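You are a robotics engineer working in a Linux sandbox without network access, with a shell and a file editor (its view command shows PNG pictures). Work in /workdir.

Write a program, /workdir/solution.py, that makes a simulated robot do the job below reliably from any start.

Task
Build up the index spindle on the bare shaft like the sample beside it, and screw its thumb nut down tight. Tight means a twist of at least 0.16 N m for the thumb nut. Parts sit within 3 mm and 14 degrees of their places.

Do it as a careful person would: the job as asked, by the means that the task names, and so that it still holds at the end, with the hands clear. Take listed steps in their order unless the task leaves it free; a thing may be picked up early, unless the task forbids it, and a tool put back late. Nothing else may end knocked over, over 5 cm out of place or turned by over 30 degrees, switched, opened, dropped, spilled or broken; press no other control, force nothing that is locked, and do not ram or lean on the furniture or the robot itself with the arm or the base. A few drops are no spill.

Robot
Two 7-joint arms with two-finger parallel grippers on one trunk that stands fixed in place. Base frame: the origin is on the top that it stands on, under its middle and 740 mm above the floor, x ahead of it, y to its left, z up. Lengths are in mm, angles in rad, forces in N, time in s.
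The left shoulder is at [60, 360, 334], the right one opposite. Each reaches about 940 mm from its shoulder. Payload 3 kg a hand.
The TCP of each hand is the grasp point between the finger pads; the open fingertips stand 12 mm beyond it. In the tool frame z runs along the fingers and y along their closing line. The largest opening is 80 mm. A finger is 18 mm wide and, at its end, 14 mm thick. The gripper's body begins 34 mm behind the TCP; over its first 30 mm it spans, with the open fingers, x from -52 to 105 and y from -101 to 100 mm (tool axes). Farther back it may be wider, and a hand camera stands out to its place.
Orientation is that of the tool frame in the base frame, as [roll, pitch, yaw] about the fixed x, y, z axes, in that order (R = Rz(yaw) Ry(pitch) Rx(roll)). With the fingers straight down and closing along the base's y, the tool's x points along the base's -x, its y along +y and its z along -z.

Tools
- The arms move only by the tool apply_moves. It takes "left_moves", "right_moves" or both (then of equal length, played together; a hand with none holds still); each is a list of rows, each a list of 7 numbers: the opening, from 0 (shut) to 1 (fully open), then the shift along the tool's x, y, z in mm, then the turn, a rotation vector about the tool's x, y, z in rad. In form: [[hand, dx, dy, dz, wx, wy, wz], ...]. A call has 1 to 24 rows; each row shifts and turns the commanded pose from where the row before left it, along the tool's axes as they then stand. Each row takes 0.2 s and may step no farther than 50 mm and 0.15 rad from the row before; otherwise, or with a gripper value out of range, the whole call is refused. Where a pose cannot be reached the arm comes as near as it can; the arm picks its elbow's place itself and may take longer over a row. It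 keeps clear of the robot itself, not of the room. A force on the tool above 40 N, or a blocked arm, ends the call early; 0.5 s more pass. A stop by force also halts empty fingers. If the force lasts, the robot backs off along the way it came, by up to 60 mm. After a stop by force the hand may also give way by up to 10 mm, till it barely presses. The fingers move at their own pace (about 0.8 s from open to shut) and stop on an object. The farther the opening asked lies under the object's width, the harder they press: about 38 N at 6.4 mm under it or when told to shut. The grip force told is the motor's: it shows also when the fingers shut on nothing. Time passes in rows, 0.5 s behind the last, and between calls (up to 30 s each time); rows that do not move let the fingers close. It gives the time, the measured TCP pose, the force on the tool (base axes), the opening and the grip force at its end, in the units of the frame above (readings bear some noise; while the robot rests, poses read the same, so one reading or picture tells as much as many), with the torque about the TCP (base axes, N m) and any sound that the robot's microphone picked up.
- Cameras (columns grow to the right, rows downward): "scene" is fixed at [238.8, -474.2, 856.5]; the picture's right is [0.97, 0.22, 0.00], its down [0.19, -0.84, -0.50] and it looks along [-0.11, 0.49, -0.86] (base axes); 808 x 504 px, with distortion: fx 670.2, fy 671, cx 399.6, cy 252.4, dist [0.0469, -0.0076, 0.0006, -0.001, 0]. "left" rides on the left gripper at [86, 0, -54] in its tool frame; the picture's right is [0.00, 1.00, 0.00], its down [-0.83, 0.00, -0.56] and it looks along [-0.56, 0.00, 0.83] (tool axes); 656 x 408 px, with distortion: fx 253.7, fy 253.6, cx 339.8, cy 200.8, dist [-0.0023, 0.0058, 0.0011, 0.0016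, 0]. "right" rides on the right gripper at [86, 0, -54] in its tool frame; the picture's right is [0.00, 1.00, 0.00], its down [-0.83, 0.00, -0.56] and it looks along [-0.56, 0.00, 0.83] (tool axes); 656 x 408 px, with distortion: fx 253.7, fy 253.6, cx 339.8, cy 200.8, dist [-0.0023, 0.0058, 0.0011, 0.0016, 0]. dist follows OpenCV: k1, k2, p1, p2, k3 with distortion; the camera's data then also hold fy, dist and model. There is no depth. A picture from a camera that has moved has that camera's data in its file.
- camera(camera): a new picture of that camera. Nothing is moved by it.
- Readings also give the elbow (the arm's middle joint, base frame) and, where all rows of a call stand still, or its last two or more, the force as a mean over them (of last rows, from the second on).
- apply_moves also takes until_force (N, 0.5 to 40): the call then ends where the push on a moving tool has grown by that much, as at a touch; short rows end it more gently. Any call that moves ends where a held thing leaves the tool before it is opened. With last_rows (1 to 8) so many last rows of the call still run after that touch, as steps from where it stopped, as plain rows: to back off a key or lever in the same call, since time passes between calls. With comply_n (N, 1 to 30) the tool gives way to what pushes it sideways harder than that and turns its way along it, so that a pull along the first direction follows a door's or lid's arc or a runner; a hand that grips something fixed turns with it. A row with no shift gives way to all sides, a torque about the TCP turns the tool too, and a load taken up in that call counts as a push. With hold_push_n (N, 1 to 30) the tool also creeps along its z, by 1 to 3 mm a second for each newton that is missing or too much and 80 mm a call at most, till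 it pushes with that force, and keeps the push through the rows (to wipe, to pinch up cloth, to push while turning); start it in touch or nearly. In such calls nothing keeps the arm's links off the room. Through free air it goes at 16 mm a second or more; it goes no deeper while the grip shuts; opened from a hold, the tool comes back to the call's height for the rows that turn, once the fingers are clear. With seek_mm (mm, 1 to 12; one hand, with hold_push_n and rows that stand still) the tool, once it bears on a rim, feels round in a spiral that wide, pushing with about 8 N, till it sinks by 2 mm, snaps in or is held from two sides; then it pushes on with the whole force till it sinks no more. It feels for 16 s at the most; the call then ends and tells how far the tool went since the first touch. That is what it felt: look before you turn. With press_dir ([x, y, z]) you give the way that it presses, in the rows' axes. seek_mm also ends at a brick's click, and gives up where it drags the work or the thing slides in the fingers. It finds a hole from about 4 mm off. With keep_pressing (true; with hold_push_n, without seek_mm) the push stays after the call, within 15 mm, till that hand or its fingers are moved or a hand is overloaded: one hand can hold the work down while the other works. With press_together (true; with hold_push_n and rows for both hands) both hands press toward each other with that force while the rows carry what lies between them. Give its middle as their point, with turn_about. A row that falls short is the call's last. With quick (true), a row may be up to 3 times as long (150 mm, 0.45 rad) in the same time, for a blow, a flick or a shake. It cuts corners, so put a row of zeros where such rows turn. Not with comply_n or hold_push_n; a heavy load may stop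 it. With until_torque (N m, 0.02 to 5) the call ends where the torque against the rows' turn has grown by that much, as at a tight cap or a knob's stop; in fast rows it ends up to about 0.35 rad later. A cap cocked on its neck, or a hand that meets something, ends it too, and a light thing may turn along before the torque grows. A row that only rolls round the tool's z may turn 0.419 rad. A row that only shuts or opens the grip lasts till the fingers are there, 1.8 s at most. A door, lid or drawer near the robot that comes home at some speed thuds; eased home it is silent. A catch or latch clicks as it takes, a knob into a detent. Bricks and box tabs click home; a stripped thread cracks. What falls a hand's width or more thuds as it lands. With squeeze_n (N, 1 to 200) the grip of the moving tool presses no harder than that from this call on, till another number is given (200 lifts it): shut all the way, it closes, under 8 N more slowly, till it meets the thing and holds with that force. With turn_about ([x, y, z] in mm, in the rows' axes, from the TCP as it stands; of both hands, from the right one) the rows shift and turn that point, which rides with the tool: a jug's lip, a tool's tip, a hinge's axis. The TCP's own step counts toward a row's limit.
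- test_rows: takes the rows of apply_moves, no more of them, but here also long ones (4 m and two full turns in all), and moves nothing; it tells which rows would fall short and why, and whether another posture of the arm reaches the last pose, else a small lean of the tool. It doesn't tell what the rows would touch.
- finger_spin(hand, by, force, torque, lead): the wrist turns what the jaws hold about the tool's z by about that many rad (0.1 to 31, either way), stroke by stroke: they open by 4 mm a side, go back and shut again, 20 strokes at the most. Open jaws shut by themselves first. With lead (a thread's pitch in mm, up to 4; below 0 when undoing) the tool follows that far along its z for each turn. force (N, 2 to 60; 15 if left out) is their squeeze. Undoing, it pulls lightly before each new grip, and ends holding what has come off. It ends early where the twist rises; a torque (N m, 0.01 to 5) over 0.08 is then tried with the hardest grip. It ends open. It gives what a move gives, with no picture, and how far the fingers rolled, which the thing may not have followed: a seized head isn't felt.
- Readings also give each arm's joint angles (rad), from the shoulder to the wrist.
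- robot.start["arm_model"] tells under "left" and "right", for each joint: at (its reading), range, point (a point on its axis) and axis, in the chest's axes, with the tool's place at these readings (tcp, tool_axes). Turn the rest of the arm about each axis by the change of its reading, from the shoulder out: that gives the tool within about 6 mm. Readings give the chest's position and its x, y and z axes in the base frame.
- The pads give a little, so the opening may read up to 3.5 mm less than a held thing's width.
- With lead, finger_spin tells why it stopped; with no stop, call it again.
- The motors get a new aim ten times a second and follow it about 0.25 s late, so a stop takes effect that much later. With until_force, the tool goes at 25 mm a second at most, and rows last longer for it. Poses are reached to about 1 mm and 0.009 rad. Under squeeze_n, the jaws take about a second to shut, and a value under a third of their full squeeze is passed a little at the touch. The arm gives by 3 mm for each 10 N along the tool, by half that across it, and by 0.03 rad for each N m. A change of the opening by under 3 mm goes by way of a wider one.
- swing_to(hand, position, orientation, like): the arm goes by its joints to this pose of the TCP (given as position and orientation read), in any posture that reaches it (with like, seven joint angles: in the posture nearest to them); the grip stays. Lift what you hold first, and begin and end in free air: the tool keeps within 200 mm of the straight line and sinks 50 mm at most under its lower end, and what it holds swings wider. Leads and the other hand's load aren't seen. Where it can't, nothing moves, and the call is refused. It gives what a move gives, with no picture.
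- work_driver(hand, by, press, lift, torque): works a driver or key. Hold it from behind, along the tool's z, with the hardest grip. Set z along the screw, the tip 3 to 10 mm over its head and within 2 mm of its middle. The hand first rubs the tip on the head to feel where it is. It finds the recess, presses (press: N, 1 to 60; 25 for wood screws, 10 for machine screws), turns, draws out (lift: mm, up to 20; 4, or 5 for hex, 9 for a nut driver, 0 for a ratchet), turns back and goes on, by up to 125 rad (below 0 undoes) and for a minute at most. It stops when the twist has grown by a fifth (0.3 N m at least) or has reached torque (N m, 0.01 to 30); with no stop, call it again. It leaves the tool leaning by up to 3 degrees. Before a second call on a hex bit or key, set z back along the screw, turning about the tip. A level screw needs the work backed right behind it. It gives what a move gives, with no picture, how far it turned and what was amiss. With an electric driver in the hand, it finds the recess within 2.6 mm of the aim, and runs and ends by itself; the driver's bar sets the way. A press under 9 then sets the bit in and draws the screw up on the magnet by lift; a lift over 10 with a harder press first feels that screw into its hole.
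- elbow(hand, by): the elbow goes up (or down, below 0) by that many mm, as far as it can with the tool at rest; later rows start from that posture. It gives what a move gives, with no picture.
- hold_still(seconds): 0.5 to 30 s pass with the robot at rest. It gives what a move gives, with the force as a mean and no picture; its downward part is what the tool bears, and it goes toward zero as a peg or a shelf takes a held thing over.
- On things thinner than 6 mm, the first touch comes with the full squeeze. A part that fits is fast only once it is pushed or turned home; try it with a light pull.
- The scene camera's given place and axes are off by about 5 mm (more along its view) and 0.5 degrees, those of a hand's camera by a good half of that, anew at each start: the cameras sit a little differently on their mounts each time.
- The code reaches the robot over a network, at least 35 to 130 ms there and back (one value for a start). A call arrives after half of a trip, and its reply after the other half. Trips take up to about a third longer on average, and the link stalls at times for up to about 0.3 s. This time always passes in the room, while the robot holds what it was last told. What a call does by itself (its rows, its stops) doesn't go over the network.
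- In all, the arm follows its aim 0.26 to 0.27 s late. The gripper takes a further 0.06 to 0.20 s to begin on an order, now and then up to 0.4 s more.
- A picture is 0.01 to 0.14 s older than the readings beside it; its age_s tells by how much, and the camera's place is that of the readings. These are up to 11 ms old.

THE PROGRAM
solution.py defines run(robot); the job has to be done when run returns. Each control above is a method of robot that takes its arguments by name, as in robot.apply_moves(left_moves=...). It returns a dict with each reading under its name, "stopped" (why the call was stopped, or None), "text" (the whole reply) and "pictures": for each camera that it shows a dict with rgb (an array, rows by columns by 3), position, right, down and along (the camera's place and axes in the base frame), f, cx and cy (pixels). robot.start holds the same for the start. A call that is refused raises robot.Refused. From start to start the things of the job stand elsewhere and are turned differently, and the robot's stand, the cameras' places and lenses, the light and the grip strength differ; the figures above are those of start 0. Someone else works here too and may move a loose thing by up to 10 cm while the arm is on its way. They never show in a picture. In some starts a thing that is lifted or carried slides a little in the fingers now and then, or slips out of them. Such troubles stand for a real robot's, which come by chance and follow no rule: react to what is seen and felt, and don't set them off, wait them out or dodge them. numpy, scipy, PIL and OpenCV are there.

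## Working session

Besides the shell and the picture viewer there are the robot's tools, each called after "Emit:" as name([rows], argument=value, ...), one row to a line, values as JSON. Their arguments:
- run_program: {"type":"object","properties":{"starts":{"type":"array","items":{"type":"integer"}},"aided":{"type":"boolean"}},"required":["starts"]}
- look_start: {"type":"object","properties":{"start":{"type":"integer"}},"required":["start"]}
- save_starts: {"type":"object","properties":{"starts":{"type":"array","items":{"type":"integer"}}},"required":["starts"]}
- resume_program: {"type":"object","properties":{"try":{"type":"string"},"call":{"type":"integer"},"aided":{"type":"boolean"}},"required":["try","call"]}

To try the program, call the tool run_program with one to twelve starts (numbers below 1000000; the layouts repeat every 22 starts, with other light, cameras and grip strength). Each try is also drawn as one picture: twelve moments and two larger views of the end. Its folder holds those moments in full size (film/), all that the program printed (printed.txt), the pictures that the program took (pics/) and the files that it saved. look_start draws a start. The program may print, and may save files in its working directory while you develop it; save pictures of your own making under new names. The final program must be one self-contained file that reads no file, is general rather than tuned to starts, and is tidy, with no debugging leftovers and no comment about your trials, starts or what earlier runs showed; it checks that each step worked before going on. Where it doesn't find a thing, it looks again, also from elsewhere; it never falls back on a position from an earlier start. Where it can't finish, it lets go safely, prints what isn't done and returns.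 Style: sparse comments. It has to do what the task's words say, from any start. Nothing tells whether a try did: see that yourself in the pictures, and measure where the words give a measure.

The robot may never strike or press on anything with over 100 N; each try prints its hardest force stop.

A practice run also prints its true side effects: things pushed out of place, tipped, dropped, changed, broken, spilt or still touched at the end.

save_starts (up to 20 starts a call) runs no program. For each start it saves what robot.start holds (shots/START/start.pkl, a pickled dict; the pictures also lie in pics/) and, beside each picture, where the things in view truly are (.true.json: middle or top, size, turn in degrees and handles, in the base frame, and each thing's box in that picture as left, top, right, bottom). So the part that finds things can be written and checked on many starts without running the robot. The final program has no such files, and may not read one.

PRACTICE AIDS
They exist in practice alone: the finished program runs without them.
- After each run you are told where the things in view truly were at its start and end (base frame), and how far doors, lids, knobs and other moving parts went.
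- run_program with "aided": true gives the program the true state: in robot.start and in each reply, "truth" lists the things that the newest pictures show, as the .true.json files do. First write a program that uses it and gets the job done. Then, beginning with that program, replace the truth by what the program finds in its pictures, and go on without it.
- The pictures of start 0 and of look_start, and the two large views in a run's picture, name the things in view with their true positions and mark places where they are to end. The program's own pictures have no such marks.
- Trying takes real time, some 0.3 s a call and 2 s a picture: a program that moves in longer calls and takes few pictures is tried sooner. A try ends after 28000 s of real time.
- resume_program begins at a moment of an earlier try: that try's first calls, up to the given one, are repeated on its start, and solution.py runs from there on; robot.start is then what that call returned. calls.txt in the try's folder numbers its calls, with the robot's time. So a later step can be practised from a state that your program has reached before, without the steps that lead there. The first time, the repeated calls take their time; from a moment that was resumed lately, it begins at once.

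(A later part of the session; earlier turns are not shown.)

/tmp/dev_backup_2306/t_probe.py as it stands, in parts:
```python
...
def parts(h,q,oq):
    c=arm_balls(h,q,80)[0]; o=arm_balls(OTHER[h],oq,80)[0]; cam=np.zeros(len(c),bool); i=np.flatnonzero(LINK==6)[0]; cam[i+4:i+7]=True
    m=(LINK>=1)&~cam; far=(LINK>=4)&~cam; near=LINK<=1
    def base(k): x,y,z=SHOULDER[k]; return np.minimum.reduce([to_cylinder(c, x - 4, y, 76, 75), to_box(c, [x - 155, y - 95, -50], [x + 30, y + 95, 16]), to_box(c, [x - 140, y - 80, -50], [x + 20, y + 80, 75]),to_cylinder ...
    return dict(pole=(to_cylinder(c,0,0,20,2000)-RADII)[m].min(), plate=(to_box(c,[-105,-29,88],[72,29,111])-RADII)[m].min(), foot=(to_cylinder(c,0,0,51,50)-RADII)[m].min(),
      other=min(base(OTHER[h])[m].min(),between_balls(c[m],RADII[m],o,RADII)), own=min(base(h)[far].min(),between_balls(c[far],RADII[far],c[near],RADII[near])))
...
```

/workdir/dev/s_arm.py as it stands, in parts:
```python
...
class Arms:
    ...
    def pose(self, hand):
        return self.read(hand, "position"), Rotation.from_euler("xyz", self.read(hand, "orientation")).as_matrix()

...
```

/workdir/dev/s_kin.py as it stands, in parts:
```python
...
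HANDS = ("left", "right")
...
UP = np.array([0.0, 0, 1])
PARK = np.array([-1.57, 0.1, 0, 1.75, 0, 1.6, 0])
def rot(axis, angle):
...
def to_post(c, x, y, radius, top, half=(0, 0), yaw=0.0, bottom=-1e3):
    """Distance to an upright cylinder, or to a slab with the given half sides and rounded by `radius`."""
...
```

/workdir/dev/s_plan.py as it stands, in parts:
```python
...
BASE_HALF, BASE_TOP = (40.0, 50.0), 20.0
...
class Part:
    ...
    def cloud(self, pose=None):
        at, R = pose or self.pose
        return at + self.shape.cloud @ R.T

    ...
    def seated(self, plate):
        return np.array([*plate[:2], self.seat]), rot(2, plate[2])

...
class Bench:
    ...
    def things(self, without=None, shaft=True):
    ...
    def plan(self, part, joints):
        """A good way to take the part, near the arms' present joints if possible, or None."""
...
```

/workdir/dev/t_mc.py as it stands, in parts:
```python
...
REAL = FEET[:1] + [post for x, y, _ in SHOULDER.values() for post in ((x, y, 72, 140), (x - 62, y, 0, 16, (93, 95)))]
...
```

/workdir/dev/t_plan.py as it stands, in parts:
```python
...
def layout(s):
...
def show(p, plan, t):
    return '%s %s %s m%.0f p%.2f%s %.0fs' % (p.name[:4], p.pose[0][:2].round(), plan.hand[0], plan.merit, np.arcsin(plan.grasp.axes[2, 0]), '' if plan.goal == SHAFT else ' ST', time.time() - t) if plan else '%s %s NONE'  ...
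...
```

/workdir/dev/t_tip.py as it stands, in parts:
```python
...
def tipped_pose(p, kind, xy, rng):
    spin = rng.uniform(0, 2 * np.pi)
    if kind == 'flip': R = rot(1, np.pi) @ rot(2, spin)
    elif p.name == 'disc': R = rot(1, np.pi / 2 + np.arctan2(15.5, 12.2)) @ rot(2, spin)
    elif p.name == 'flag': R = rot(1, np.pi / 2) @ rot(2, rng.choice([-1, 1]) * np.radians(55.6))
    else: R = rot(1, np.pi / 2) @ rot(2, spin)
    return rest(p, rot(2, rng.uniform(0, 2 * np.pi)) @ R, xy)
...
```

```bash
cd /workdir/dev; cat > t_mc3.py <<'E'
from t_mc import *
rng = np.random.default_rng(int(sys.argv[1])); t0 = time.time(); n = 0; out = []
while time.time() - t0 < float(sys.argv[2]):
    s = int(rng.integers(18)); b = layout(s) or layout(s + 22); k = rng.integers(5); p = b.parts[k]; home = p.pose[0][:2]
    for q in b.parts[:k]: q.pose = q.seated(b.spindle)
    kind = rng.choice(['up', 'side', 'flip'] if not p.reversible else ['up', 'side']); where = rng.choice(['base', 'base', 'plate', 'other'])
    for _ in range(3000):
        xy = b.spindle[:2] + rng.uniform(-90, 90, 2) if where != 'other' else rng.uniform([-30, -330], [446, 330])
        p.pose = (np.array([*xy, 0]), rot(2, rng.uniform(0, 6.28))) if kind == 'up' else tipped_pose(p, kind, xy, rng)
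        if where == 'plate':
            if to_post(p.centre * [1, 1, 0], *b.spindle[:2], 0, 20, BASE_HALF) > -4: continue
            p.pose = p.pose[0] + 21.2 * UP, p.pose[1]
        c = p.cloud(); gap = min([to_post(c, *t).min() for t in b.things(p) + REAL] + [446 - c[:, 0].max()])
        if 0 < gap < 4: break
    else: continue
    if where == 'plate': p.pose = p.pose[0] - 1.2 * UP, p.pose[1]
    t = time.time(); plan = b.plan(p, {h: PARK.copy() for h in HANDS}); n += 1; c = p.centre
    if plan is None: out.append((s, k, p.pose)); pickle.dump(out, open('/tmp/mcd%s.pkl' % sys.argv[1], 'wb'))
    print(s, where, kind, 'rel', (c[:2] - b.spindle[:2]).round(), show(p, plan, t), plan and (plan.goal, type(plan.grasp).__name__[0]), flush=True)
E
export OMP_NUM_THREADS=1; (timeout 575 python t_mc3.py 1 520 > /tmp/a1.txt 2>&1 &); timeout 570 python t_mc3.py 2 520 > /tmp/a2.txt 2>&1; sleep 3; cat /tmp/a1.txt /tmp/a2.txt | sort -k2,3 | cut -c1-150
```

```text
0 base flip rel [  5. -79.] disc [160. -79.] l m6 p-0.56 ST 8s (1, 'G')
0 base flip rel [ 20. -77.] flag [175. -77.] l m10 p-0.44 ST 7s (1, 'G')
0 base flip rel [-45. -62.] flag [110. -62.] l m8 p-0.55 ST 6s (1, 'G')
0 base flip rel [67. 63.] flag [222.  63.] r m6 p-0.56 ST 10s (1, 'G')
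12 base flip rel [11. 78.] disc [166.  78.] r m6 p-0.56 ST 8s (1, 'G')
12 base flip rel [70. 38.] flag [225.  38.] r m5 p-0.56 ST 8s (1, 'G')
13 base flip rel [-28. -66.] thum [127. -66.] l m9 p-0.52 ST 6s (1, 'G')
13 base flip rel [68. 56.] flag [223.  56.] r m6 p-0.57 ST 8s (1, 'G')
13 base flip rel [69. 11.] flag [224.  11.] l m6 p-0.56 ST 7s (1, 'G')
14 base flip rel [-47. -60.] flag [108. -10.] l m6 p-0.24 ST 15s (0, 'G')
14 base flip rel [-81. -20.] disc [73.61 30.37] NONE None
16 base flip rel [19. 67.] thum [174.  67.] r m8 p-0.55 ST 8s (1, 'G')
3 base flip rel [  7. -80.] disc [162.  20.] r m6 p-0.54 ST 9s (1, 'G')
6 base flip rel [-26. -80.] disc [129.  20.] l m6 p-0.56 ST 6s (1, 'G')
8 base flip rel [77. 30.] disc [232.  30.] r m6 p-0.56 ST 8s (1, 'G')
0 base side rel [57. 30.] thum [217.  35.] l m11 p0.07 ST 12s (0, 'R')
0 base side rel [63. 31.] pull [218.  41.] l m20 p0.01 ST 13s (0, 'G')
1 base side rel [ 5. 64.] spac [155.  60.] r m11 p-0.11 ST 14s (0, 'R')
10 base side rel [-62. -20.] flag [90. 74.] r m10 p-0.21 ST 12s (0, 'R')
11 base side rel [ 50. -16.] thum [212. -15.] l m6 p0.11 ST 4s (1, 'G')
11 base side rel [ 54. -41.] thum [206. -47.] l m10 p-0.33 ST 7s (0, 'G')
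11 base side rel [ 9. 67.] spac [171.  64.] r m15 p-0.03 ST 7s (0, 'G')
12 base side rel [ 19. -68.] thum [181. -68.] l m13 p-0.15 ST 8s (0, 'G')
12 base side rel [ 53. -45.] spac [209. -38.] l m13 p0.00 ST 8s (0, 'G')
12 base side rel [58. 39.] pull [204.  35.] l m14 p-0.51 ST 5s (1, 'G')
13 base side rel [ 4. 68.] pull [164.  60.] r m3 p-0.58 ST 7s (1, 'G')
13 base side rel [ 61. -26.] pull [208. -32.] l m2 p-0.48 ST 16s (0, 'G')
13 base side rel [ 64. -27.] flag [213. -31.] l m14 p0.70 ST 6s (1, 'G')
13 base side rel [-40. -75.] pull [124. -71.] l m6 p-0.27 ST 7s (1, 'G')
16 base side rel [17. 63.] spac [169.  70.] r m4 p-0.57 ST 4s (1, 'G')
16 base side rel [55. -1.] spac [215.   3.] l m9 p-0.24 ST 12s (0, 'R')
16 base side rel [71.  8.] disc [226.   4.] l m12 p-0.02 ST 20s (0, 'R')
17 base side rel [ 56. -30.] thum [216.  66.] l m2 p0.49 ST 3s (1, 'G')
17 base side rel [-33.  67.] thum [118. 173.] r m10 p0.01 ST 12s (0, 'R')
17 base side rel [55. 38.] spac [205. 143.] r m6 p-0.55 ST 9s (0, 'G')
2 base side rel [ 7. 63.] flag [155. 114.] r m13 p0.02 ST 11s (0, 'G')
2 base side rel [-35.  79.] disc [124. 130.] r m16 p-0.01 ST 18s (0, 'R')
2 base side rel [-4. 77.] disc [149. 124.] r m5 p-0.33 ST 8s (1, 'G')
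3 base side rel [-68. -53.] disc [87. 43.] r m2 p0.10 ST 12s (0, 'G')
4 base side rel [ 63. -19.] pull [222.  72.] l m7 p0.02 ST 14s (0, 'G')
5 base side rel [-49.  58.] spac [99. 54.] l m9 p0.17 ST 12s (0, 'R')
6 base side rel [ 49. -57.] flag [207.  48.] l m13 p0.00 ST 9s (0, 'G')
6 base side rel [ 54. -64.] disc [207.  33.] l m4 p-0.38 ST 12s (0, 'G')
7 base side rel [ 65. -34.] pull [223. -43.] l m17 p0.00 ST 13s (0, 'G')
7 base side rel [-16. -63.] thum [141. -56.] l m10 p-0.42 ST 4s (1, 'G')
7 base side rel [-19.  74.] pull [145.  69.] r m17 p0.01 ST 16s (0, 'G')
7 base side rel [-62.  47.] flag [99. 51.] l m9 p-0.17 ST 15s (0, 'R')
7 base side rel [-70.  21.] disc [84.57 25.45] NONE None
7 base side rel [36. 80.] flag [185.  76.] r m6 p-0.08 ST 6s (1, 'G')
9 base side rel [ 68. -54.] disc [221. -58.] l m20 p-0.01 ST 19s (0, 'R')
0 base up rel [ 53. -52.] spac [208. -52.] l m16 p0.00 1s (2, 'G')
1 base up rel [ 69. -62.] disc [224. -62.] r m18 p0.00 2s (2, 'G')
1 base up rel [-2. 81.] flag [153.  81.] r m15 p0.00 1s (2, 'G')
1 base up rel [-44. -62.] spac [111. -62.] l m10 p-0.36 ST 8s (1, 'G')
1 base up rel [-77.  11.] disc [78.28 11.08] NONE None
10 base up rel [ 4. 78.] disc [159. 178.] r m16 p0.00 1s (2, 'G')
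10 base up rel [-52.  58.] flag [103. 158.] r m11 p0.00 1s (2, 'G')
10 base up rel [55. 34.] thum [210. 134.] r m10 p0.25 2s (2, 'G')
11 base up rel [ 8. 81.] flag [163.  81.] r m13 p0.00 2s (2, 'G')
11 base up rel [-52. -48.] spac [103. -48.] l m10 p-0.13 ST 4s (1, 'G')
11 base up rel [-53. -48.] spac [102. -48.] l m10 p-0.13 ST 5s (1, 'G')
11 base up rel [-57.  62.] pull [98. 62.] r m8 p0.25 3s (2, 'G')
12 base up rel [39. 79.] disc [194.  79.] r m19 p0.00 1s (2, 'G')
13 base up rel [-38.  78.] flag [117.  78.] r m16 p0.00 1s (2, 'G')
13 base up rel [-68.  13.] disc [86.8  13.27] NONE None
13 base up rel [48. 78.] flag [203.  78.] r m19 p0.00 1s (2, 'G')
13 base up rel [68. -9.] disc [223.  -9.] l m16 p0.25 1s (2, 'G')
13 base up rel [71. 30.] disc [226.  30.] l m18 p0.00 2s (2, 'G')
14 base up rel [ 61. -12.] pull [216.  38.] r m10 p0.00 2s (2, 'G')
14 base up rel [-54.  19.] spac [101.  69.] r m8 p0.00 2s (2, 'G')
14 base up rel [-57. -47.] thumb nut [98.49  3.21] NONE None
15 base up rel [ 57. -73.] disc [212.  27.] r m20 p0.00 0s (2, 'G')
15 base up rel [ 58. -32.] thum [213.  68.] l m15 p0.13 ST 6s (1, 'G')
15 base up rel [ 68. -52.] disc [223.  48.] r m20 p0.00 1s (2, 'G')
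15 base up rel [-53.  39.] spac [102. 139.] r m14 p0.00 1s (2, 'G')
15 base up rel [-57.  64.] pull [ 98. 164.] r m15 p0.00 1s (2, 'G')
16 base up rel [ 53. -55.] spac [208. -55.] l m14 p0.00 1s (2, 'G')
16 base up rel [-37.  72.] pull [118.  72.] r m18 p0.00 1s (2, 'G')
16 base up rel [-53.  60.] thum [102.  60.] r m6 p0.00 2s (2, 'G')
16 base up rel [-61.  -6.] pulley [94.02 -6.12] NONE None
17 base up rel [ 71. -39.] disc [226.  61.] r m20 p0.00 1s (2, 'G')
17 base up rel [-6. 70.] pull [149. 170.] r m20 p0.00 0s (2, 'G')
2 base up rel [-51. -25.] spacer [103.66  25.44] NONE None
2 base up rel [-69.  57.] disc [ 86. 107.] r m11 p0.25 2s (2, 'G')
3 base up rel [-15. -73.] pull [140.  27.] l m10 p0.12 ST 8s (1, 'G')
3 base up rel [39. 73.] pull [194. 173.] r m14 p0.00 2s (2, 'G')
3 base up rel [61. 31.] pull [216. 131.] r m17 p0.00 1s (2, 'G')
4 base up rel [ 71. -22.] flag [226.  78.] r m20 p0.00 1s (2, 'G')
4 base up rel [-52.  63.] thum [103. 163.] r m16 p0.00 1s (2, 'G')
4 base up rel [-70.  58.] flag [ 85. 158.] r m18 p0.25 1s (2, 'G')
4 base up rel [47. 70.] pull [202. 170.] r m18 p0.00 1s (2, 'G')
4 base up rel [56. -8.] thum [211.  92.] l m11 p-0.56 ST 7s (1, 'G')
5 base up rel [ 8. 72.] pull [163.  72.] r m19 p0.00 0s (2, 'G')
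5 base up rel [-38. -62.] spac [117. -62.] l m11 p0.48 ST 11s (1, 'G')
6 base up rel [-43.  71.] pull [112. 171.] r m20 p0.00 1s (2, 'G')
7 base up rel [-44.  64.] thum [111.  64.] r m9 p0.39 ST 9s (1, 'G')
8 base up rel [ 71. -16.] disc [226. -16.] l m16 p0.00 2s (2, 'G')
8 base up rel [-36.  63.] spac [119.  63.] r m7 p0.00 1s (2, 'G')
8 base up rel [-5. 63.] flag [150.  63.] r m6 p-0.25 ST 4s (1, 'G')
9 base up rel [ 62. -32.] pull [217. -32.] l m19 p0.00 1s (2, 'G')
9 base up rel [-36. -63.] spac [119. -63.] l m10 p-0.18 ST 6s (1, 'G')
0 other flip rel [ 70. -47.] disc [225. -47.] l m6 p-0.56 ST 9s (1, 'G')
1 other flip rel [273.  62.] thum [428.  62.] r m5 p-0.56 ST 6s (1, 'G')
11 other flip rel [276. 173.] thum [431. 173.] r m4 p-0.54 ST 7s (1, 'G')
12 other flip rel [-92. -16.] thumb nut [ 63.37 -15.89] NONE None
3 other flip rel [ 274. -165.] thum [429. -65.] l m5 p-0.58 ST 5s (1, 'G')
3 other flip rel [-164.  150.] thumb nut [ -9.01 249.83] NONE None
7 other flip rel [52. 60.] thum [207.  60.] r m7 p-0.51 ST 7s (1, 'G')
8 other flip rel [-77.  16.] flag [77.53 16.19] NONE None
8 other flip rel [262. -91.] flag [417. -91.] l m6 p-0.50 ST 7s (1, 'G')
9 other flip rel [171. 251.] flag [326. 251.] r m12 p-0.02 ST 10s (0, 'G')
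0 other side rel [270. 243.] pull [418. 249.] r m3 p-0.50 ST 17s (0, 'R')
10 other side rel [ -17. -406.] pulley [ 145.41 -312.91] NONE None
10 other side rel [145. 198.] thum [294. 301.] r m9 p-0.14 ST 5s (1, 'G')
13 other side rel [  86. -265.] pull [ 249. -272.] l m19 p-0.56 ST 7s (1, 'G')
13 other side rel [ -4. 171.] disc [155. 173.] r m3 p-0.22 ST 7s (1, 'G')
13 other side rel [ 44. 180.] pull [199. 170.] l m6 p-0.58 ST 7s (1, 'G')
13 other side rel [ 45. 184.] disc [204. 186.] r m6 p-0.35 ST 10s (1, 'G')
15 other side rel [  71. -330.] pull [ 218. -224.] l m4 p-0.29 ST 7s (1, 'G')
15 other side rel [ -97. -127.] thum [ 64. -28.] l m1 p0.67 ST 3s (1, 'G')
15 other side rel [ 48. -61.] thum [202.  32.] l m5 p-0.20 ST 4s (1, 'G')
15 other side rel [272. 161.] thum [426. 255.] r m5 p-0.52 ST 9s (0, 'G')
15 other side rel [33. 65.] spac [182. 162.] l m3 p0.82 ST 4s (1, 'G')
16 other side rel [ 37. 199.] disc [188. 198.] r m6 p-0.21 ST 8s (1, 'G')
16 other side rel [-64.  39.] pull [93. 29.] l m7 p0.27 ST 16s (0, 'R')
17 other side rel [ -48. -387.] thumb nut [  99.81 -286.5 ] NONE None
17 other side rel [277.  70.] pull [422. 167.] l m11 p0.97 ST 8s (1, 'G')
2 other side rel [158. 255.] thum [318. 309.] r m1 p0.07 ST 8s (0, 'R')
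3 other side rel [140. 187.] pull [289. 279.] r m3 p0.78 ST 7s (1, 'G')
4 other side rel [ -17. -392.] flag [ 132.  -288.6] NONE None
4 other side rel [ -87. -142.] disc [ 67. -46.] l m13 p0.72 ST 13s (0, 'R')
5 other side rel [270. -59.] pull [427. -49.] l m14 p-0.45 ST 12s (0, 'G')
8 other side rel [ 45. 310.] spac [201. 317.] r m2 p-0.19 ST 9s (0, 'G')
8 other side rel [271.  17.] pull [417.  21.] r m10 p0.98 ST 7s (1, 'G')
9 other side rel [-92. 244.] pull [ 72. 242.] r m5 p-0.57 ST 12s (0, 'G')
0 other up rel [ 262. -288.] disc [ 417. -288.] l m13 p-0.45 ST 4s (1, 'G')
1 other up rel [  49. -147.] pull [ 204. -147.] l m19 p0.00 1s (2, 'G')
1 other up rel [ 43. 212.] thum [198. 212.] r m8 p0.00 2s (2, 'G')
1 other up rel [158.  21.] pull [313.  21.] r m19 p0.00 2s (2, 'G')
1 other up rel [263. 120.] disc [418. 120.] l m12 p-0.45 ST 4s (1, 'G')
11 other up rel [261. 146.] flag [416. 146.] l m12 p-0.45 ST 4s (1, 'G')
12 other up rel [-176.  253.] spacer [-21.46 252.58] NONE None
13 other up rel [ 277. -135.] spac [ 432. -135.] l m9 p0.97 ST 5s (1, 'G')
13 other up rel [ 70. 325.] thumb nut [224.92 325.39] NONE None
13 other up rel [260. 161.] disc [415. 161.] r m17 p-0.45 ST 5s (1, 'G')
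13 other up rel [94. 49.] spac [249.  49.] r m19 p0.00 1s (2, 'G')
14 other up rel [-176. -129.] flag [-21. -79.] l m10 p0.64 ST 14s (1, 'G')
15 other up rel [ 157. -107.] pull [312.  -7.] r m20 p0.25 3s (2, 'G')
16 other up rel [ 70. -18.] disc [225. -18.] r m17 p0.00 1s (2, 'G')
17 other up rel [-107.   92.] disc [ 48. 192.] r m9 p0.38 ST 10s (1, 'G')
17 other up rel [-122.  -37.] pull [33. 63.] r m18 p0.70 ST 10s (1, 'G')
17 other up rel [273. 176.] thum [428. 276.] r m10 p0.96 ST 7s (1, 'G')
17 other up rel [54. 35.] thum [209. 135.] l m9 p0.25 2s (2, 'G')
9 other up rel [187.  -9.] flag [342.  -9.] l m19 p0.00 1s (2, 'G')
```

```bash
cd /workdir/dev && ls -la && cat build.sh && wc -l s_*.py
```

```text
total 456
drwxr-xr-x 3 agent agent  4096 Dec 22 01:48 .
drwxr-xr-x 7 agent agent  4096 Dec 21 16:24 ..
-rwxr-xr-x 1 agent agent   251 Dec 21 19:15 build.sh
-rw-r--r-- 1 agent agent   588 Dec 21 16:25 crop.py
-rw-r--r-- 1 agent agent  9231 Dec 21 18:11 d_job.py
-rw-r--r-- 1 agent agent  9042 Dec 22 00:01 d_log.py
-rw-r--r-- 1 agent agent  1161 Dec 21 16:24 e1.py
-rw-r--r-- 1 agent agent  1155 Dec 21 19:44 e10.py
-rw-r--r-- 1 agent agent   995 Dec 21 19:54 e11.py
-rw-r--r-- 1 agent agent   512 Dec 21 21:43 e12.py
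-rw-r--r-- 1 agent agent  1717 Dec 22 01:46 e13.py
-rw-r--r-- 1 agent agent  1498 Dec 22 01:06 e14.py
-rw-r--r-- 1 agent agent   798 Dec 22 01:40 e15.py
-rw-r--r-- 1 agent agent  1020 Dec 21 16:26 e2.py
-rw-r--r-- 1 agent agent   923 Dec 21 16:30 e3.py
-rw-r--r-- 1 agent agent  1144 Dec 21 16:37 e4.py
-rw-r--r-- 1 agent agent  2422 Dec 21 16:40 e5.py
-rw-r--r-- 1 agent agent  1593 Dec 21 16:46 e6.py
-rw-r--r-- 1 agent agent  1239 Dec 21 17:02 e7.py
-rw-r--r-- 1 agent agent   944 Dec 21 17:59 e8.py
-rw-r--r-- 1 agent agent  1713 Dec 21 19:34 e9.py
-rw-r--r-- 1 agent agent   314 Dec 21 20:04 ed.py
-rw-r--r-- 1 agent agent   951 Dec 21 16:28 kin0.py
-rw-r--r-- 1 agent agent  5273 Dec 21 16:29 kin1.py
-rw-r--r-- 1 agent agent   204 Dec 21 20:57 lay.py
-rw-r--r-- 1 agent agent   496 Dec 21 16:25 mont.py
drwxr-xr-x 2 agent agent  4096 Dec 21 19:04 old
-rw-r--r-- 1 agent agent  1336 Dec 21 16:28 ov.py
-rw-r--r-- 1 agent agent  4954 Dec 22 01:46 s_arm.py
-rw-r--r-- 1 agent agent 11579 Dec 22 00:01 s_eye.py
-rw-r--r-- 1 agent agent 12004 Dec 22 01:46 s_job.py
-rw-r--r-- 1 agent agent 12755 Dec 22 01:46 s_kin.py
-rw-r--r-- 1 agent agent 23165 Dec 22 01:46 s_plan.py
-rw-r--r-- 1 agent agent  1252 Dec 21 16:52 s_reach.py
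-rw-r--r-- 1 agent agent 18616 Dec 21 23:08 s_see.py
-rw-r--r-- 1 agent agent   485 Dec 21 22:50 t_blk.py
-rw-r--r-- 1 agent agent   433 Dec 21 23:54 t_h.py
-rw-r--r-- 1 agent agent   968 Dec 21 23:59 t_h2.py
-rw-r--r-- 1 agent agent   921 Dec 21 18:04 t_hard.py
-rw-r--r-- 1 agent agent  1484 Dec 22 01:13 t_mc.py
-rw-r--r-- 1 agent agent   503 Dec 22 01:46 t_mc2.py
-rw-r--r-- 1 agent agent  1476 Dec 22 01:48 t_mc3.py
-rw-r--r-- 1 agent agent   768 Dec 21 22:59 t_ov.py
-rw-r--r-- 1 agent agent   676 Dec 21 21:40 t_p2.py
-rw-r--r-- 1 agent agent   503 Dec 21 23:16 t_p3.py
-rw-r--r-- 1 agent agent   497 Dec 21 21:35 t_path.py
-rw-r--r-- 1 agent agent  1778 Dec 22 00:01 t_plan.py
-rw-r--r-- 1 agent agent  1655 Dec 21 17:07 t_probe.py
-rw-r--r-- 1 agent agent  1250 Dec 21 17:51 t_probe2.py
-rw-r--r-- 1 agent agent  1402 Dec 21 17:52 t_probe3.py
-rw-r--r-- 1 agent agent  1671 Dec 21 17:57 t_probe4.py
-rw-r--r-- 1 agent agent  2234 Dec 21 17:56 t_probe5.py
-rw-r--r-- 1 agent agent   495 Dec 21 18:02 t_probe6.py
-rw-r--r-- 1 agent agent   830 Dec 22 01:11 t_probe7.py
-rw-r--r-- 1 agent agent  1016 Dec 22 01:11 t_probe8.py
-rw-r--r-- 1 agent agent  1042 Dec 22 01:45 t_probe9.py
-rw-r--r-- 1 agent agent  1894 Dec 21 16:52 t_reach.py
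-rw-r--r-- 1 agent agent  1188 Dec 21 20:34 t_ref.py
-rw-r--r-- 1 agent agent  1098 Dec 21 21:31 t_sp.py
-rw-r--r-- 1 agent agent   786 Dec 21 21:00 t_t2.py
-rw-r--r-- 1 agent agent  1028 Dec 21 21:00 t_t3.py
-rw-r--r-- 1 agent agent  1835 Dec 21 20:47 t_tight.py
-rw-r--r-- 1 agent agent  1966 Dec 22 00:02 t_tip.py
-rw-r--r-- 1 agent agent   426 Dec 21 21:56 t_tq.py
-rw-r--r-- 1 agent agent  1088 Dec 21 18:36 v1.py
-rw-r--r-- 1 agent agent  1493 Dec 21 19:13 v10.py
-rw-r--r-- 1 agent agent   624 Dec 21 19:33 v11.py
-rw-r--r-- 1 agent agent  1914 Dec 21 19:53 v12.py
-rw-r--r-- 1 agent agent  2424 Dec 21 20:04 v13.py
-rw-r--r-- 1 agent agent   897 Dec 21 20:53 v14.py
-rw-r--r-- 1 agent agent  1036 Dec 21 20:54 v15.py
-rw-r--r-- 1 agent agent   520 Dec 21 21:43 v16.py
-rw-r--r-- 1 agent agent   512 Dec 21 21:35 v17.py
-rw-r--r-- 1 agent agent   492 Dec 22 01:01 v18.py
-rw-r--r-- 1 agent agent   959 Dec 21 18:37 v2.py
-rw-r--r-- 1 agent agent  1646 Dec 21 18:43 v3.py
-rw-r--r-- 1 agent agent  1886 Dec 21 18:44 v4.py
-rw-r--r-- 1 agent agent   560 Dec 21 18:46 v5.py
-rw-r--r-- 1 agent agent  1472 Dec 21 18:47 v6.py
-rw-r--r-- 1 agent agent  1892 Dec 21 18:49 v7.py
-rw-r--r-- 1 agent agent   766 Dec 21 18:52 v8.py
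-rw-r--r-- 1 agent agent  1084 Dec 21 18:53 v9.py
-rw-r--r-- 1 agent agent  3004 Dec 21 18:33 v_cal.py
-rw-r--r-- 1 agent agent  1743 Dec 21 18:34 v_cal2.py
-rw-r--r-- 1 agent agent  1794 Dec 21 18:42 v_cal3.py
-rw-r--r-- 1 agent agent  2931 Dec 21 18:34 vlib.py
-rw-r--r-- 1 agent agent  1248 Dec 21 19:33 vn.py
-rw-r--r-- 1 agent agent  3199 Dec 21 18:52 vt.py
-rw-r--r-- 1 agent agent  3668 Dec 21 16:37 x2.py
-rw-r--r-- 1 agent agent  2133 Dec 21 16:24 xlib.py
#!/bin/bash
# build.sh [extra files]: no argument = final program
cd /workdir/dev; cat s_kin.py s_see.py s_plan.py s_arm.py s_eye.py s_job.py "$@" > ../solution.py; python -c "import ast;ast.parse(open('../solution.py').read())"; wc -l ../solution.py
  106 s_arm.py
  210 s_eye.py
  250 s_job.py
  288 s_kin.py
  455 s_plan.py
   25 s_reach.py
  331 s_see.py
 1665 total
```

```bash
cd /workdir/dev && cat s_job.py
```

```text
# ---------------------------------------------------------------- the job

TWIST, TORQUE_NOISE = 0.185, 0.02
NUDGES = [(0, 0, 0), (0, 0, 0), (0, 0, 0.1), (0, 0, -0.1), (1.2, 0, 0), (-1.2, 0, 0), (0, 1.2, 0), (0, -1.2, 0),
          (0, 0, 0.2), (0, 0, -0.2), (2.5, 0, 0), (-2.5, 0, 0), (0, 2.5, 0), (0, -2.5, 0)]


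class Slipped(Exception):
    """The part has left the fingers."""


class Job:
    def __init__(self, robot):
        self.bench = Bench(wall=max(robot.start[f"{hand}_position"][0] for hand in HANDS) + 30)
        self.arms = Arms(robot, self.bench)
        self.eyes = Eyes(self.arms, self.bench)
        self.tight = False

    def build(self):
        self.eyes.survey()
        for part in self.bench.parts:
            self.fit(part)
        self.tighten(self.bench.parts[-1])

    def fit(self, part):
        """Brings a part onto the shaft, whatever happens to it on the way."""
        for _ in range(16):
            if part.pose is None:
                self.eyes.find(part, self.arms.hand)
            if self.bench.is_home(part):
                part.fitted = True
                return
            plan = self.approach(part)
            held = plan and self.take(part, plan)
            if held:
                try:
                    self.deliver(part, plan, held)
                except Slipped:
                    self.let_go(plan.hand, plan.grasp.opening)
                    part.pose = None
        raise Stuck(f"the {part.name} didn't get onto the shaft")

    def approach(self, part):
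        """Brings a hand over the part. Gives the plan that suits what is seen from there, if there is one."""
        arms, bench, eyes = self.arms, self.bench, self.eyes
        plan = bench.plan(part, {hand: arms.joints(hand) for hand in HANDS})
        if plan is None:
            if not part.failed and part.doubted:
                raise Stuck(f"the {part.name} lies where neither hand can take it")
            part.pose, part.failed, part.doubted = None, (), True
            return None
        hand, before = plan.hand, part.pose
        if hand not in eyes.calibrated:
            eyes.calibrate(hand)
        arms.make_way(hand)
        arms.grip(hand, plan.grasp.opening)
        if not (arms.travel(hand, plan.joints) and arms.move(hand, plan.grasp.way_out(part)[1])):
            return part.rule_out(plan)
        view = eyes.look(hand)
        for other in bench.parts:
            if other is not part and not other.fitted:
                eyes.notice(other, [view])
        if not (eyes.notice_on_shaft(part, view) if bench.on_shaft(part) else eyes.notice(part, [view], True)):
            part.rule_out(plan)
            part.pose = None
            return None
        grasp = plan.grasp.following(part, before)
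        if grasp is None:
            return None
        for goal in range(plan.goal, -1, -1):
            ways = list(bench.ways(part, hand, grasp, goal, np.clip(plan.merit - 6, 1, 8), arms.joints(hand)[None]))
            if ways:
                return max(ways, key=lambda way: way.merit)
        return part.rule_out(plan)

    def take(self, part, plan):
        """Grips the part. Gives its pose in the tool's frame, or None with the hand back above it."""
        arms, hand, grasp = self.arms, plan.hand, plan.grasp
        at, hover, up = grasp.way_out(part)
        if not arms.can_follow(hand, [hover, at, hover, up, plan.over, plan.down]):
            return part.rule_out(plan)
        if arms.move(hand, hover) and arms.move(hand, (0.5 * (at[0] + hover[0]), at[1])) and arms.move(hand, at, 3, until_force=8):
            width = arms.grip(hand, 0) + 1.3
            if abs(width - grasp.width) < 3 or plan.goal == ASIDE and width > 8:
                return self.eyes.in_grip(part, self.eyes.look(hand)) if plan.goal == SHAFT else grasp.held(part)
            arms.grip(hand, grasp.opening)
        arms.move(hand, hover)
        return part.rule_out(plan)

    def carry(self, hand, pose, step=20.0, **options):
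        """A move with a part in the hand."""
        width = self.arms.read(hand, "grip_width")
        arrived = self.arms.move(hand, pose, step, **options)
        if "left the tool" in (self.arms.readings["stopped"] or "") or self.arms.read(hand, "grip_width") < min(width - 5, 15):
            raise Slipped
        return arrived

    def deliver(self, part, plan, held):
        """Takes the gripped part to its goal, or else back to where it was."""
        hand, start, in_sight = plan.hand, plan.grasp.way_out(part), True
        way, passed = [*start[1:], plan.over], start[:1]
        while way and self.carry(hand, way[0]):
            passed.append(way.pop(0))
        if not way and plan.goal != SHAFT:
            part.set_downs += 1
            return self.set_down(part, plan, held, plan.down)
        if not way:
            view = self.eyes.look(hand)
            held = self.eyes.in_hand(part, view, held)
            in_sight = self.eyes.check_spindle(view)
            if in_sight and (self.start_nut if part is self.bench.parts[-1] else self.thread)(part, hand, held):
                self.let_go(hand, plan.grasp.opening)
                return self.eyes.inspect(part, hand)
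            self.carry(hand, at_height(self.arms.pose(hand), plan.over[0][2]), 8)
        for pose in passed[:0:-1]:
            self.carry(hand, pose)
        part.rule_out(plan)
        self.set_down(part, plan, held, start[0])
        if not in_sight:
            self.eyes.find_spindle(hand)

    def set_down(self, part, plan, held, down):
        arms, hand = self.arms, plan.hand
        self.carry(hand, at_height(down, down[0][2] + 12), until_force=10)
        self.carry(hand, at_height(down, down[0][2] - 1.5), 1.3, until_force=4)
        part.pose = compose(arms.pose(hand), held)
        arms.grip(hand, plan.grasp.opening)
        arms.move(hand, backed(arms.pose(hand)), 15)
        if not self.eyes.notice(part, [self.eyes.look(hand)], True):
            part.pose = None

    def lower(self, part, hand, held, start, end, nudge=(0, 0, 0)):
        """Takes the held part down the shaft between two heights; gives the height that its underside gets to."""
        axis = compose(self.arms.pose(hand), held)[1][:, 0]
        flat = self.bench.spindle[2] + nudge[2] if part.shape.keyed else np.arctan2(axis[1], axis[0])
        p, R = self.bench.onto_shaft(part, held, flat)[0]
        p = p + R @ (*nudge[:2], 0) - CARRY * UP
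        # The flat leaves the thread less room on its side of the bore.
        aside = ring(0.8 * part.shape.keyed * (start > TIP), 0, flat)
        self.carry(hand, at_height(self.arms.pose(hand), p[2] + start))
        self.carry(hand, (p + aside + start * UP, R))
        self.carry(hand, (p + end * UP, R), 1.2, until_force=8)
        return compose(self.arms.pose(hand), held)[0][2]

    def thread(self, part, hand, held):
        """Slides a sleeve over the shaft's shoulder, trying round where it catches; false if it doesn't go on."""
        height = TIP
        for nudge in NUDGES:
            height = self.lower(part, hand, held, height + 3, SHOULDER_TOP - 9, nudge)
            if height < SHOULDER_TOP - 5:
                pose = self.arms.pose(hand)
                self.carry(hand, at_height(pose, max(pose[0][2] - height + part.seat + 1, PALM_LIMIT)), 2.5, until_force=10)
                return True
        return False

    def start_nut(self, nut, hand, held):
        """Sets the nut on the start of its thread; false if it doesn't go on."""
        for _ in range(3):
            if self.lower(nut, hand, held, TIP + 3, TIP - 7.5) > TIP - 4:
                self.arms.call("apply_moves", **{f"{hand}_moves": [[0] * 7] * 2}, hold_push_n=8, seek_mm=4,
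                               press_dir=(-self.arms.pose(hand)[1][2]).tolist())
            if compose(self.arms.pose(hand), held)[0][2] < TIP - 4:
                return True
        return False

    def let_go(self, hand, opening):
        """Opens the hand and takes it up clear of the shaft."""
        self.arms.grip(hand, opening)
        clear = backed(self.arms.pose(hand), 20)
        self.arms.move(hand, clear, 10)
        self.arms.move(hand, at_height(clear, max(clear[0][2], TIP + 45)))

    def tighten(self, nut):
        """Spins the nut down to its seat and then pulls it tight."""
        if not any(self.work_nut(nut, self.spin) and self.work_nut(nut, self.pull_tight) for _ in range(5)):
            raise Stuck("the thumb nut didn't come tight")
        self.tight = True

    def work_nut(self, nut, action):
        """Does something with a hand round the nut; true if that went well and the nut then shows on its seat."""
        hand = self.reach_nut(nut)
        done = action(hand, nut)
        self.let_go(hand, NUT_OPENING)
        if not self.eyes.inspect(nut, hand):
            nut.fitted = False
            self.fit(nut)
        return done and nut.pose[0][2] < nut.seat + 2

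    def reach_nut(self, nut):
        """Puts an open hand round the nut, upright and with room to roll."""
        arms, bench = self.arms, self.bench
        lift = (nut.pose[0][2] + 15) * UP
        for hand, q in bench.spinning_postures((*bench.spindle[:2], 0) + lift, {hand: arms.joints(hand) for hand in HANDS})[:8]:
            if hand not in self.eyes.calibrated:
                self.eyes.calibrate(hand)
            arms.make_way(hand)
            arms.grip(hand, NUT_OPENING)
            at = (*bench.spindle[:2], 0) + lift, tool_pose(hand, q)[1]
            if arms.travel(hand, q) and arms.can_follow(hand, [at, (at[0], at[1] @ rot(2, -STROKE))]):
                if arms.move(hand, backed(at, 20)) and arms.move(hand, at, 3, until_force=8):
                    return hand
                self.let_go(hand, NUT_OPENING)
        raise Stuck("no hand got round the thumb nut")

    def spin(self, hand, nut):
        """Spins the nut on with a light grip that gives way sideways, so that the base stays put; true once it bears."""
        arms, lead = self.arms, PITCH * STROKE / (2 * np.pi)
        for _ in range(int((nut.pose[0][2] - nut.seat) / lead) + 7):
            if not arms.roll(hand, -STROKE, 0.41, sink=lead):
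                break
            arms.grip(hand, 0, squeeze=12)
            if not arms.roll(hand, STROKE, 0.31, until_torque=0.08, comply_n=1.5):
                return True
            arms.grip(hand, NUT_OPENING)
        return False

    def pull_tight(self, hand, nut):
        """Turns the nut in small steps, pressing down on it; true once the twist is reached beyond the readings' noise."""
        arms, twists = self.arms, []
        arms.roll(hand, -STROKE / 2, 0.41)
        arms.grip(hand, 0, comply_n=1.5)
        while len(twists) < 24:
            arms.roll(hand, 0.036, 0.02, sink=0 if twists else 2.5)
            twists.append(arms.read(hand, "torque")[2])
            if any(np.mean(twists[-n:]) - 3.5 * TORQUE_NOISE / np.sqrt(n) > TWIST for n in range(1, len(twists) + 1)):
                return True
        return False

    def withdraw(self):
        """Sets down what may still be held and leaves the hand open, well above the work."""
        arms, hand = self.arms, self.arms.hand
        if arms.opening[hand] == 0 and arms.read(hand, "grip_width") > 5:
            arms.move(hand, at_height(arms.pose(hand), 15), 5, until_force=5)
        self.let_go(hand, max(arms.opening[hand], arms.read(hand, "grip_width") + 16 * (arms.opening[hand] == 0)))
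        arms.move(hand, at_height(arms.pose(hand), max(arms.pose(hand)[0][2], 220)))


def run(robot):
    job = Job(robot)
    try:
        job.build()
    except (Stuck, robot.Refused) as trouble:
        print(f"Stopped: {trouble}.")
    with suppress(robot.Refused):
        job.withdraw()
    undone = [f"the {part.name} isn't on the shaft" for part in job.bench.parts if not part.fitted]
    undone += ["the thumb nut isn't tight"] * (not job.tight)
    print(f"Not done: {', '.join(undone)}." if undone else "The spindle is built and its thumb nut is tight.")
```

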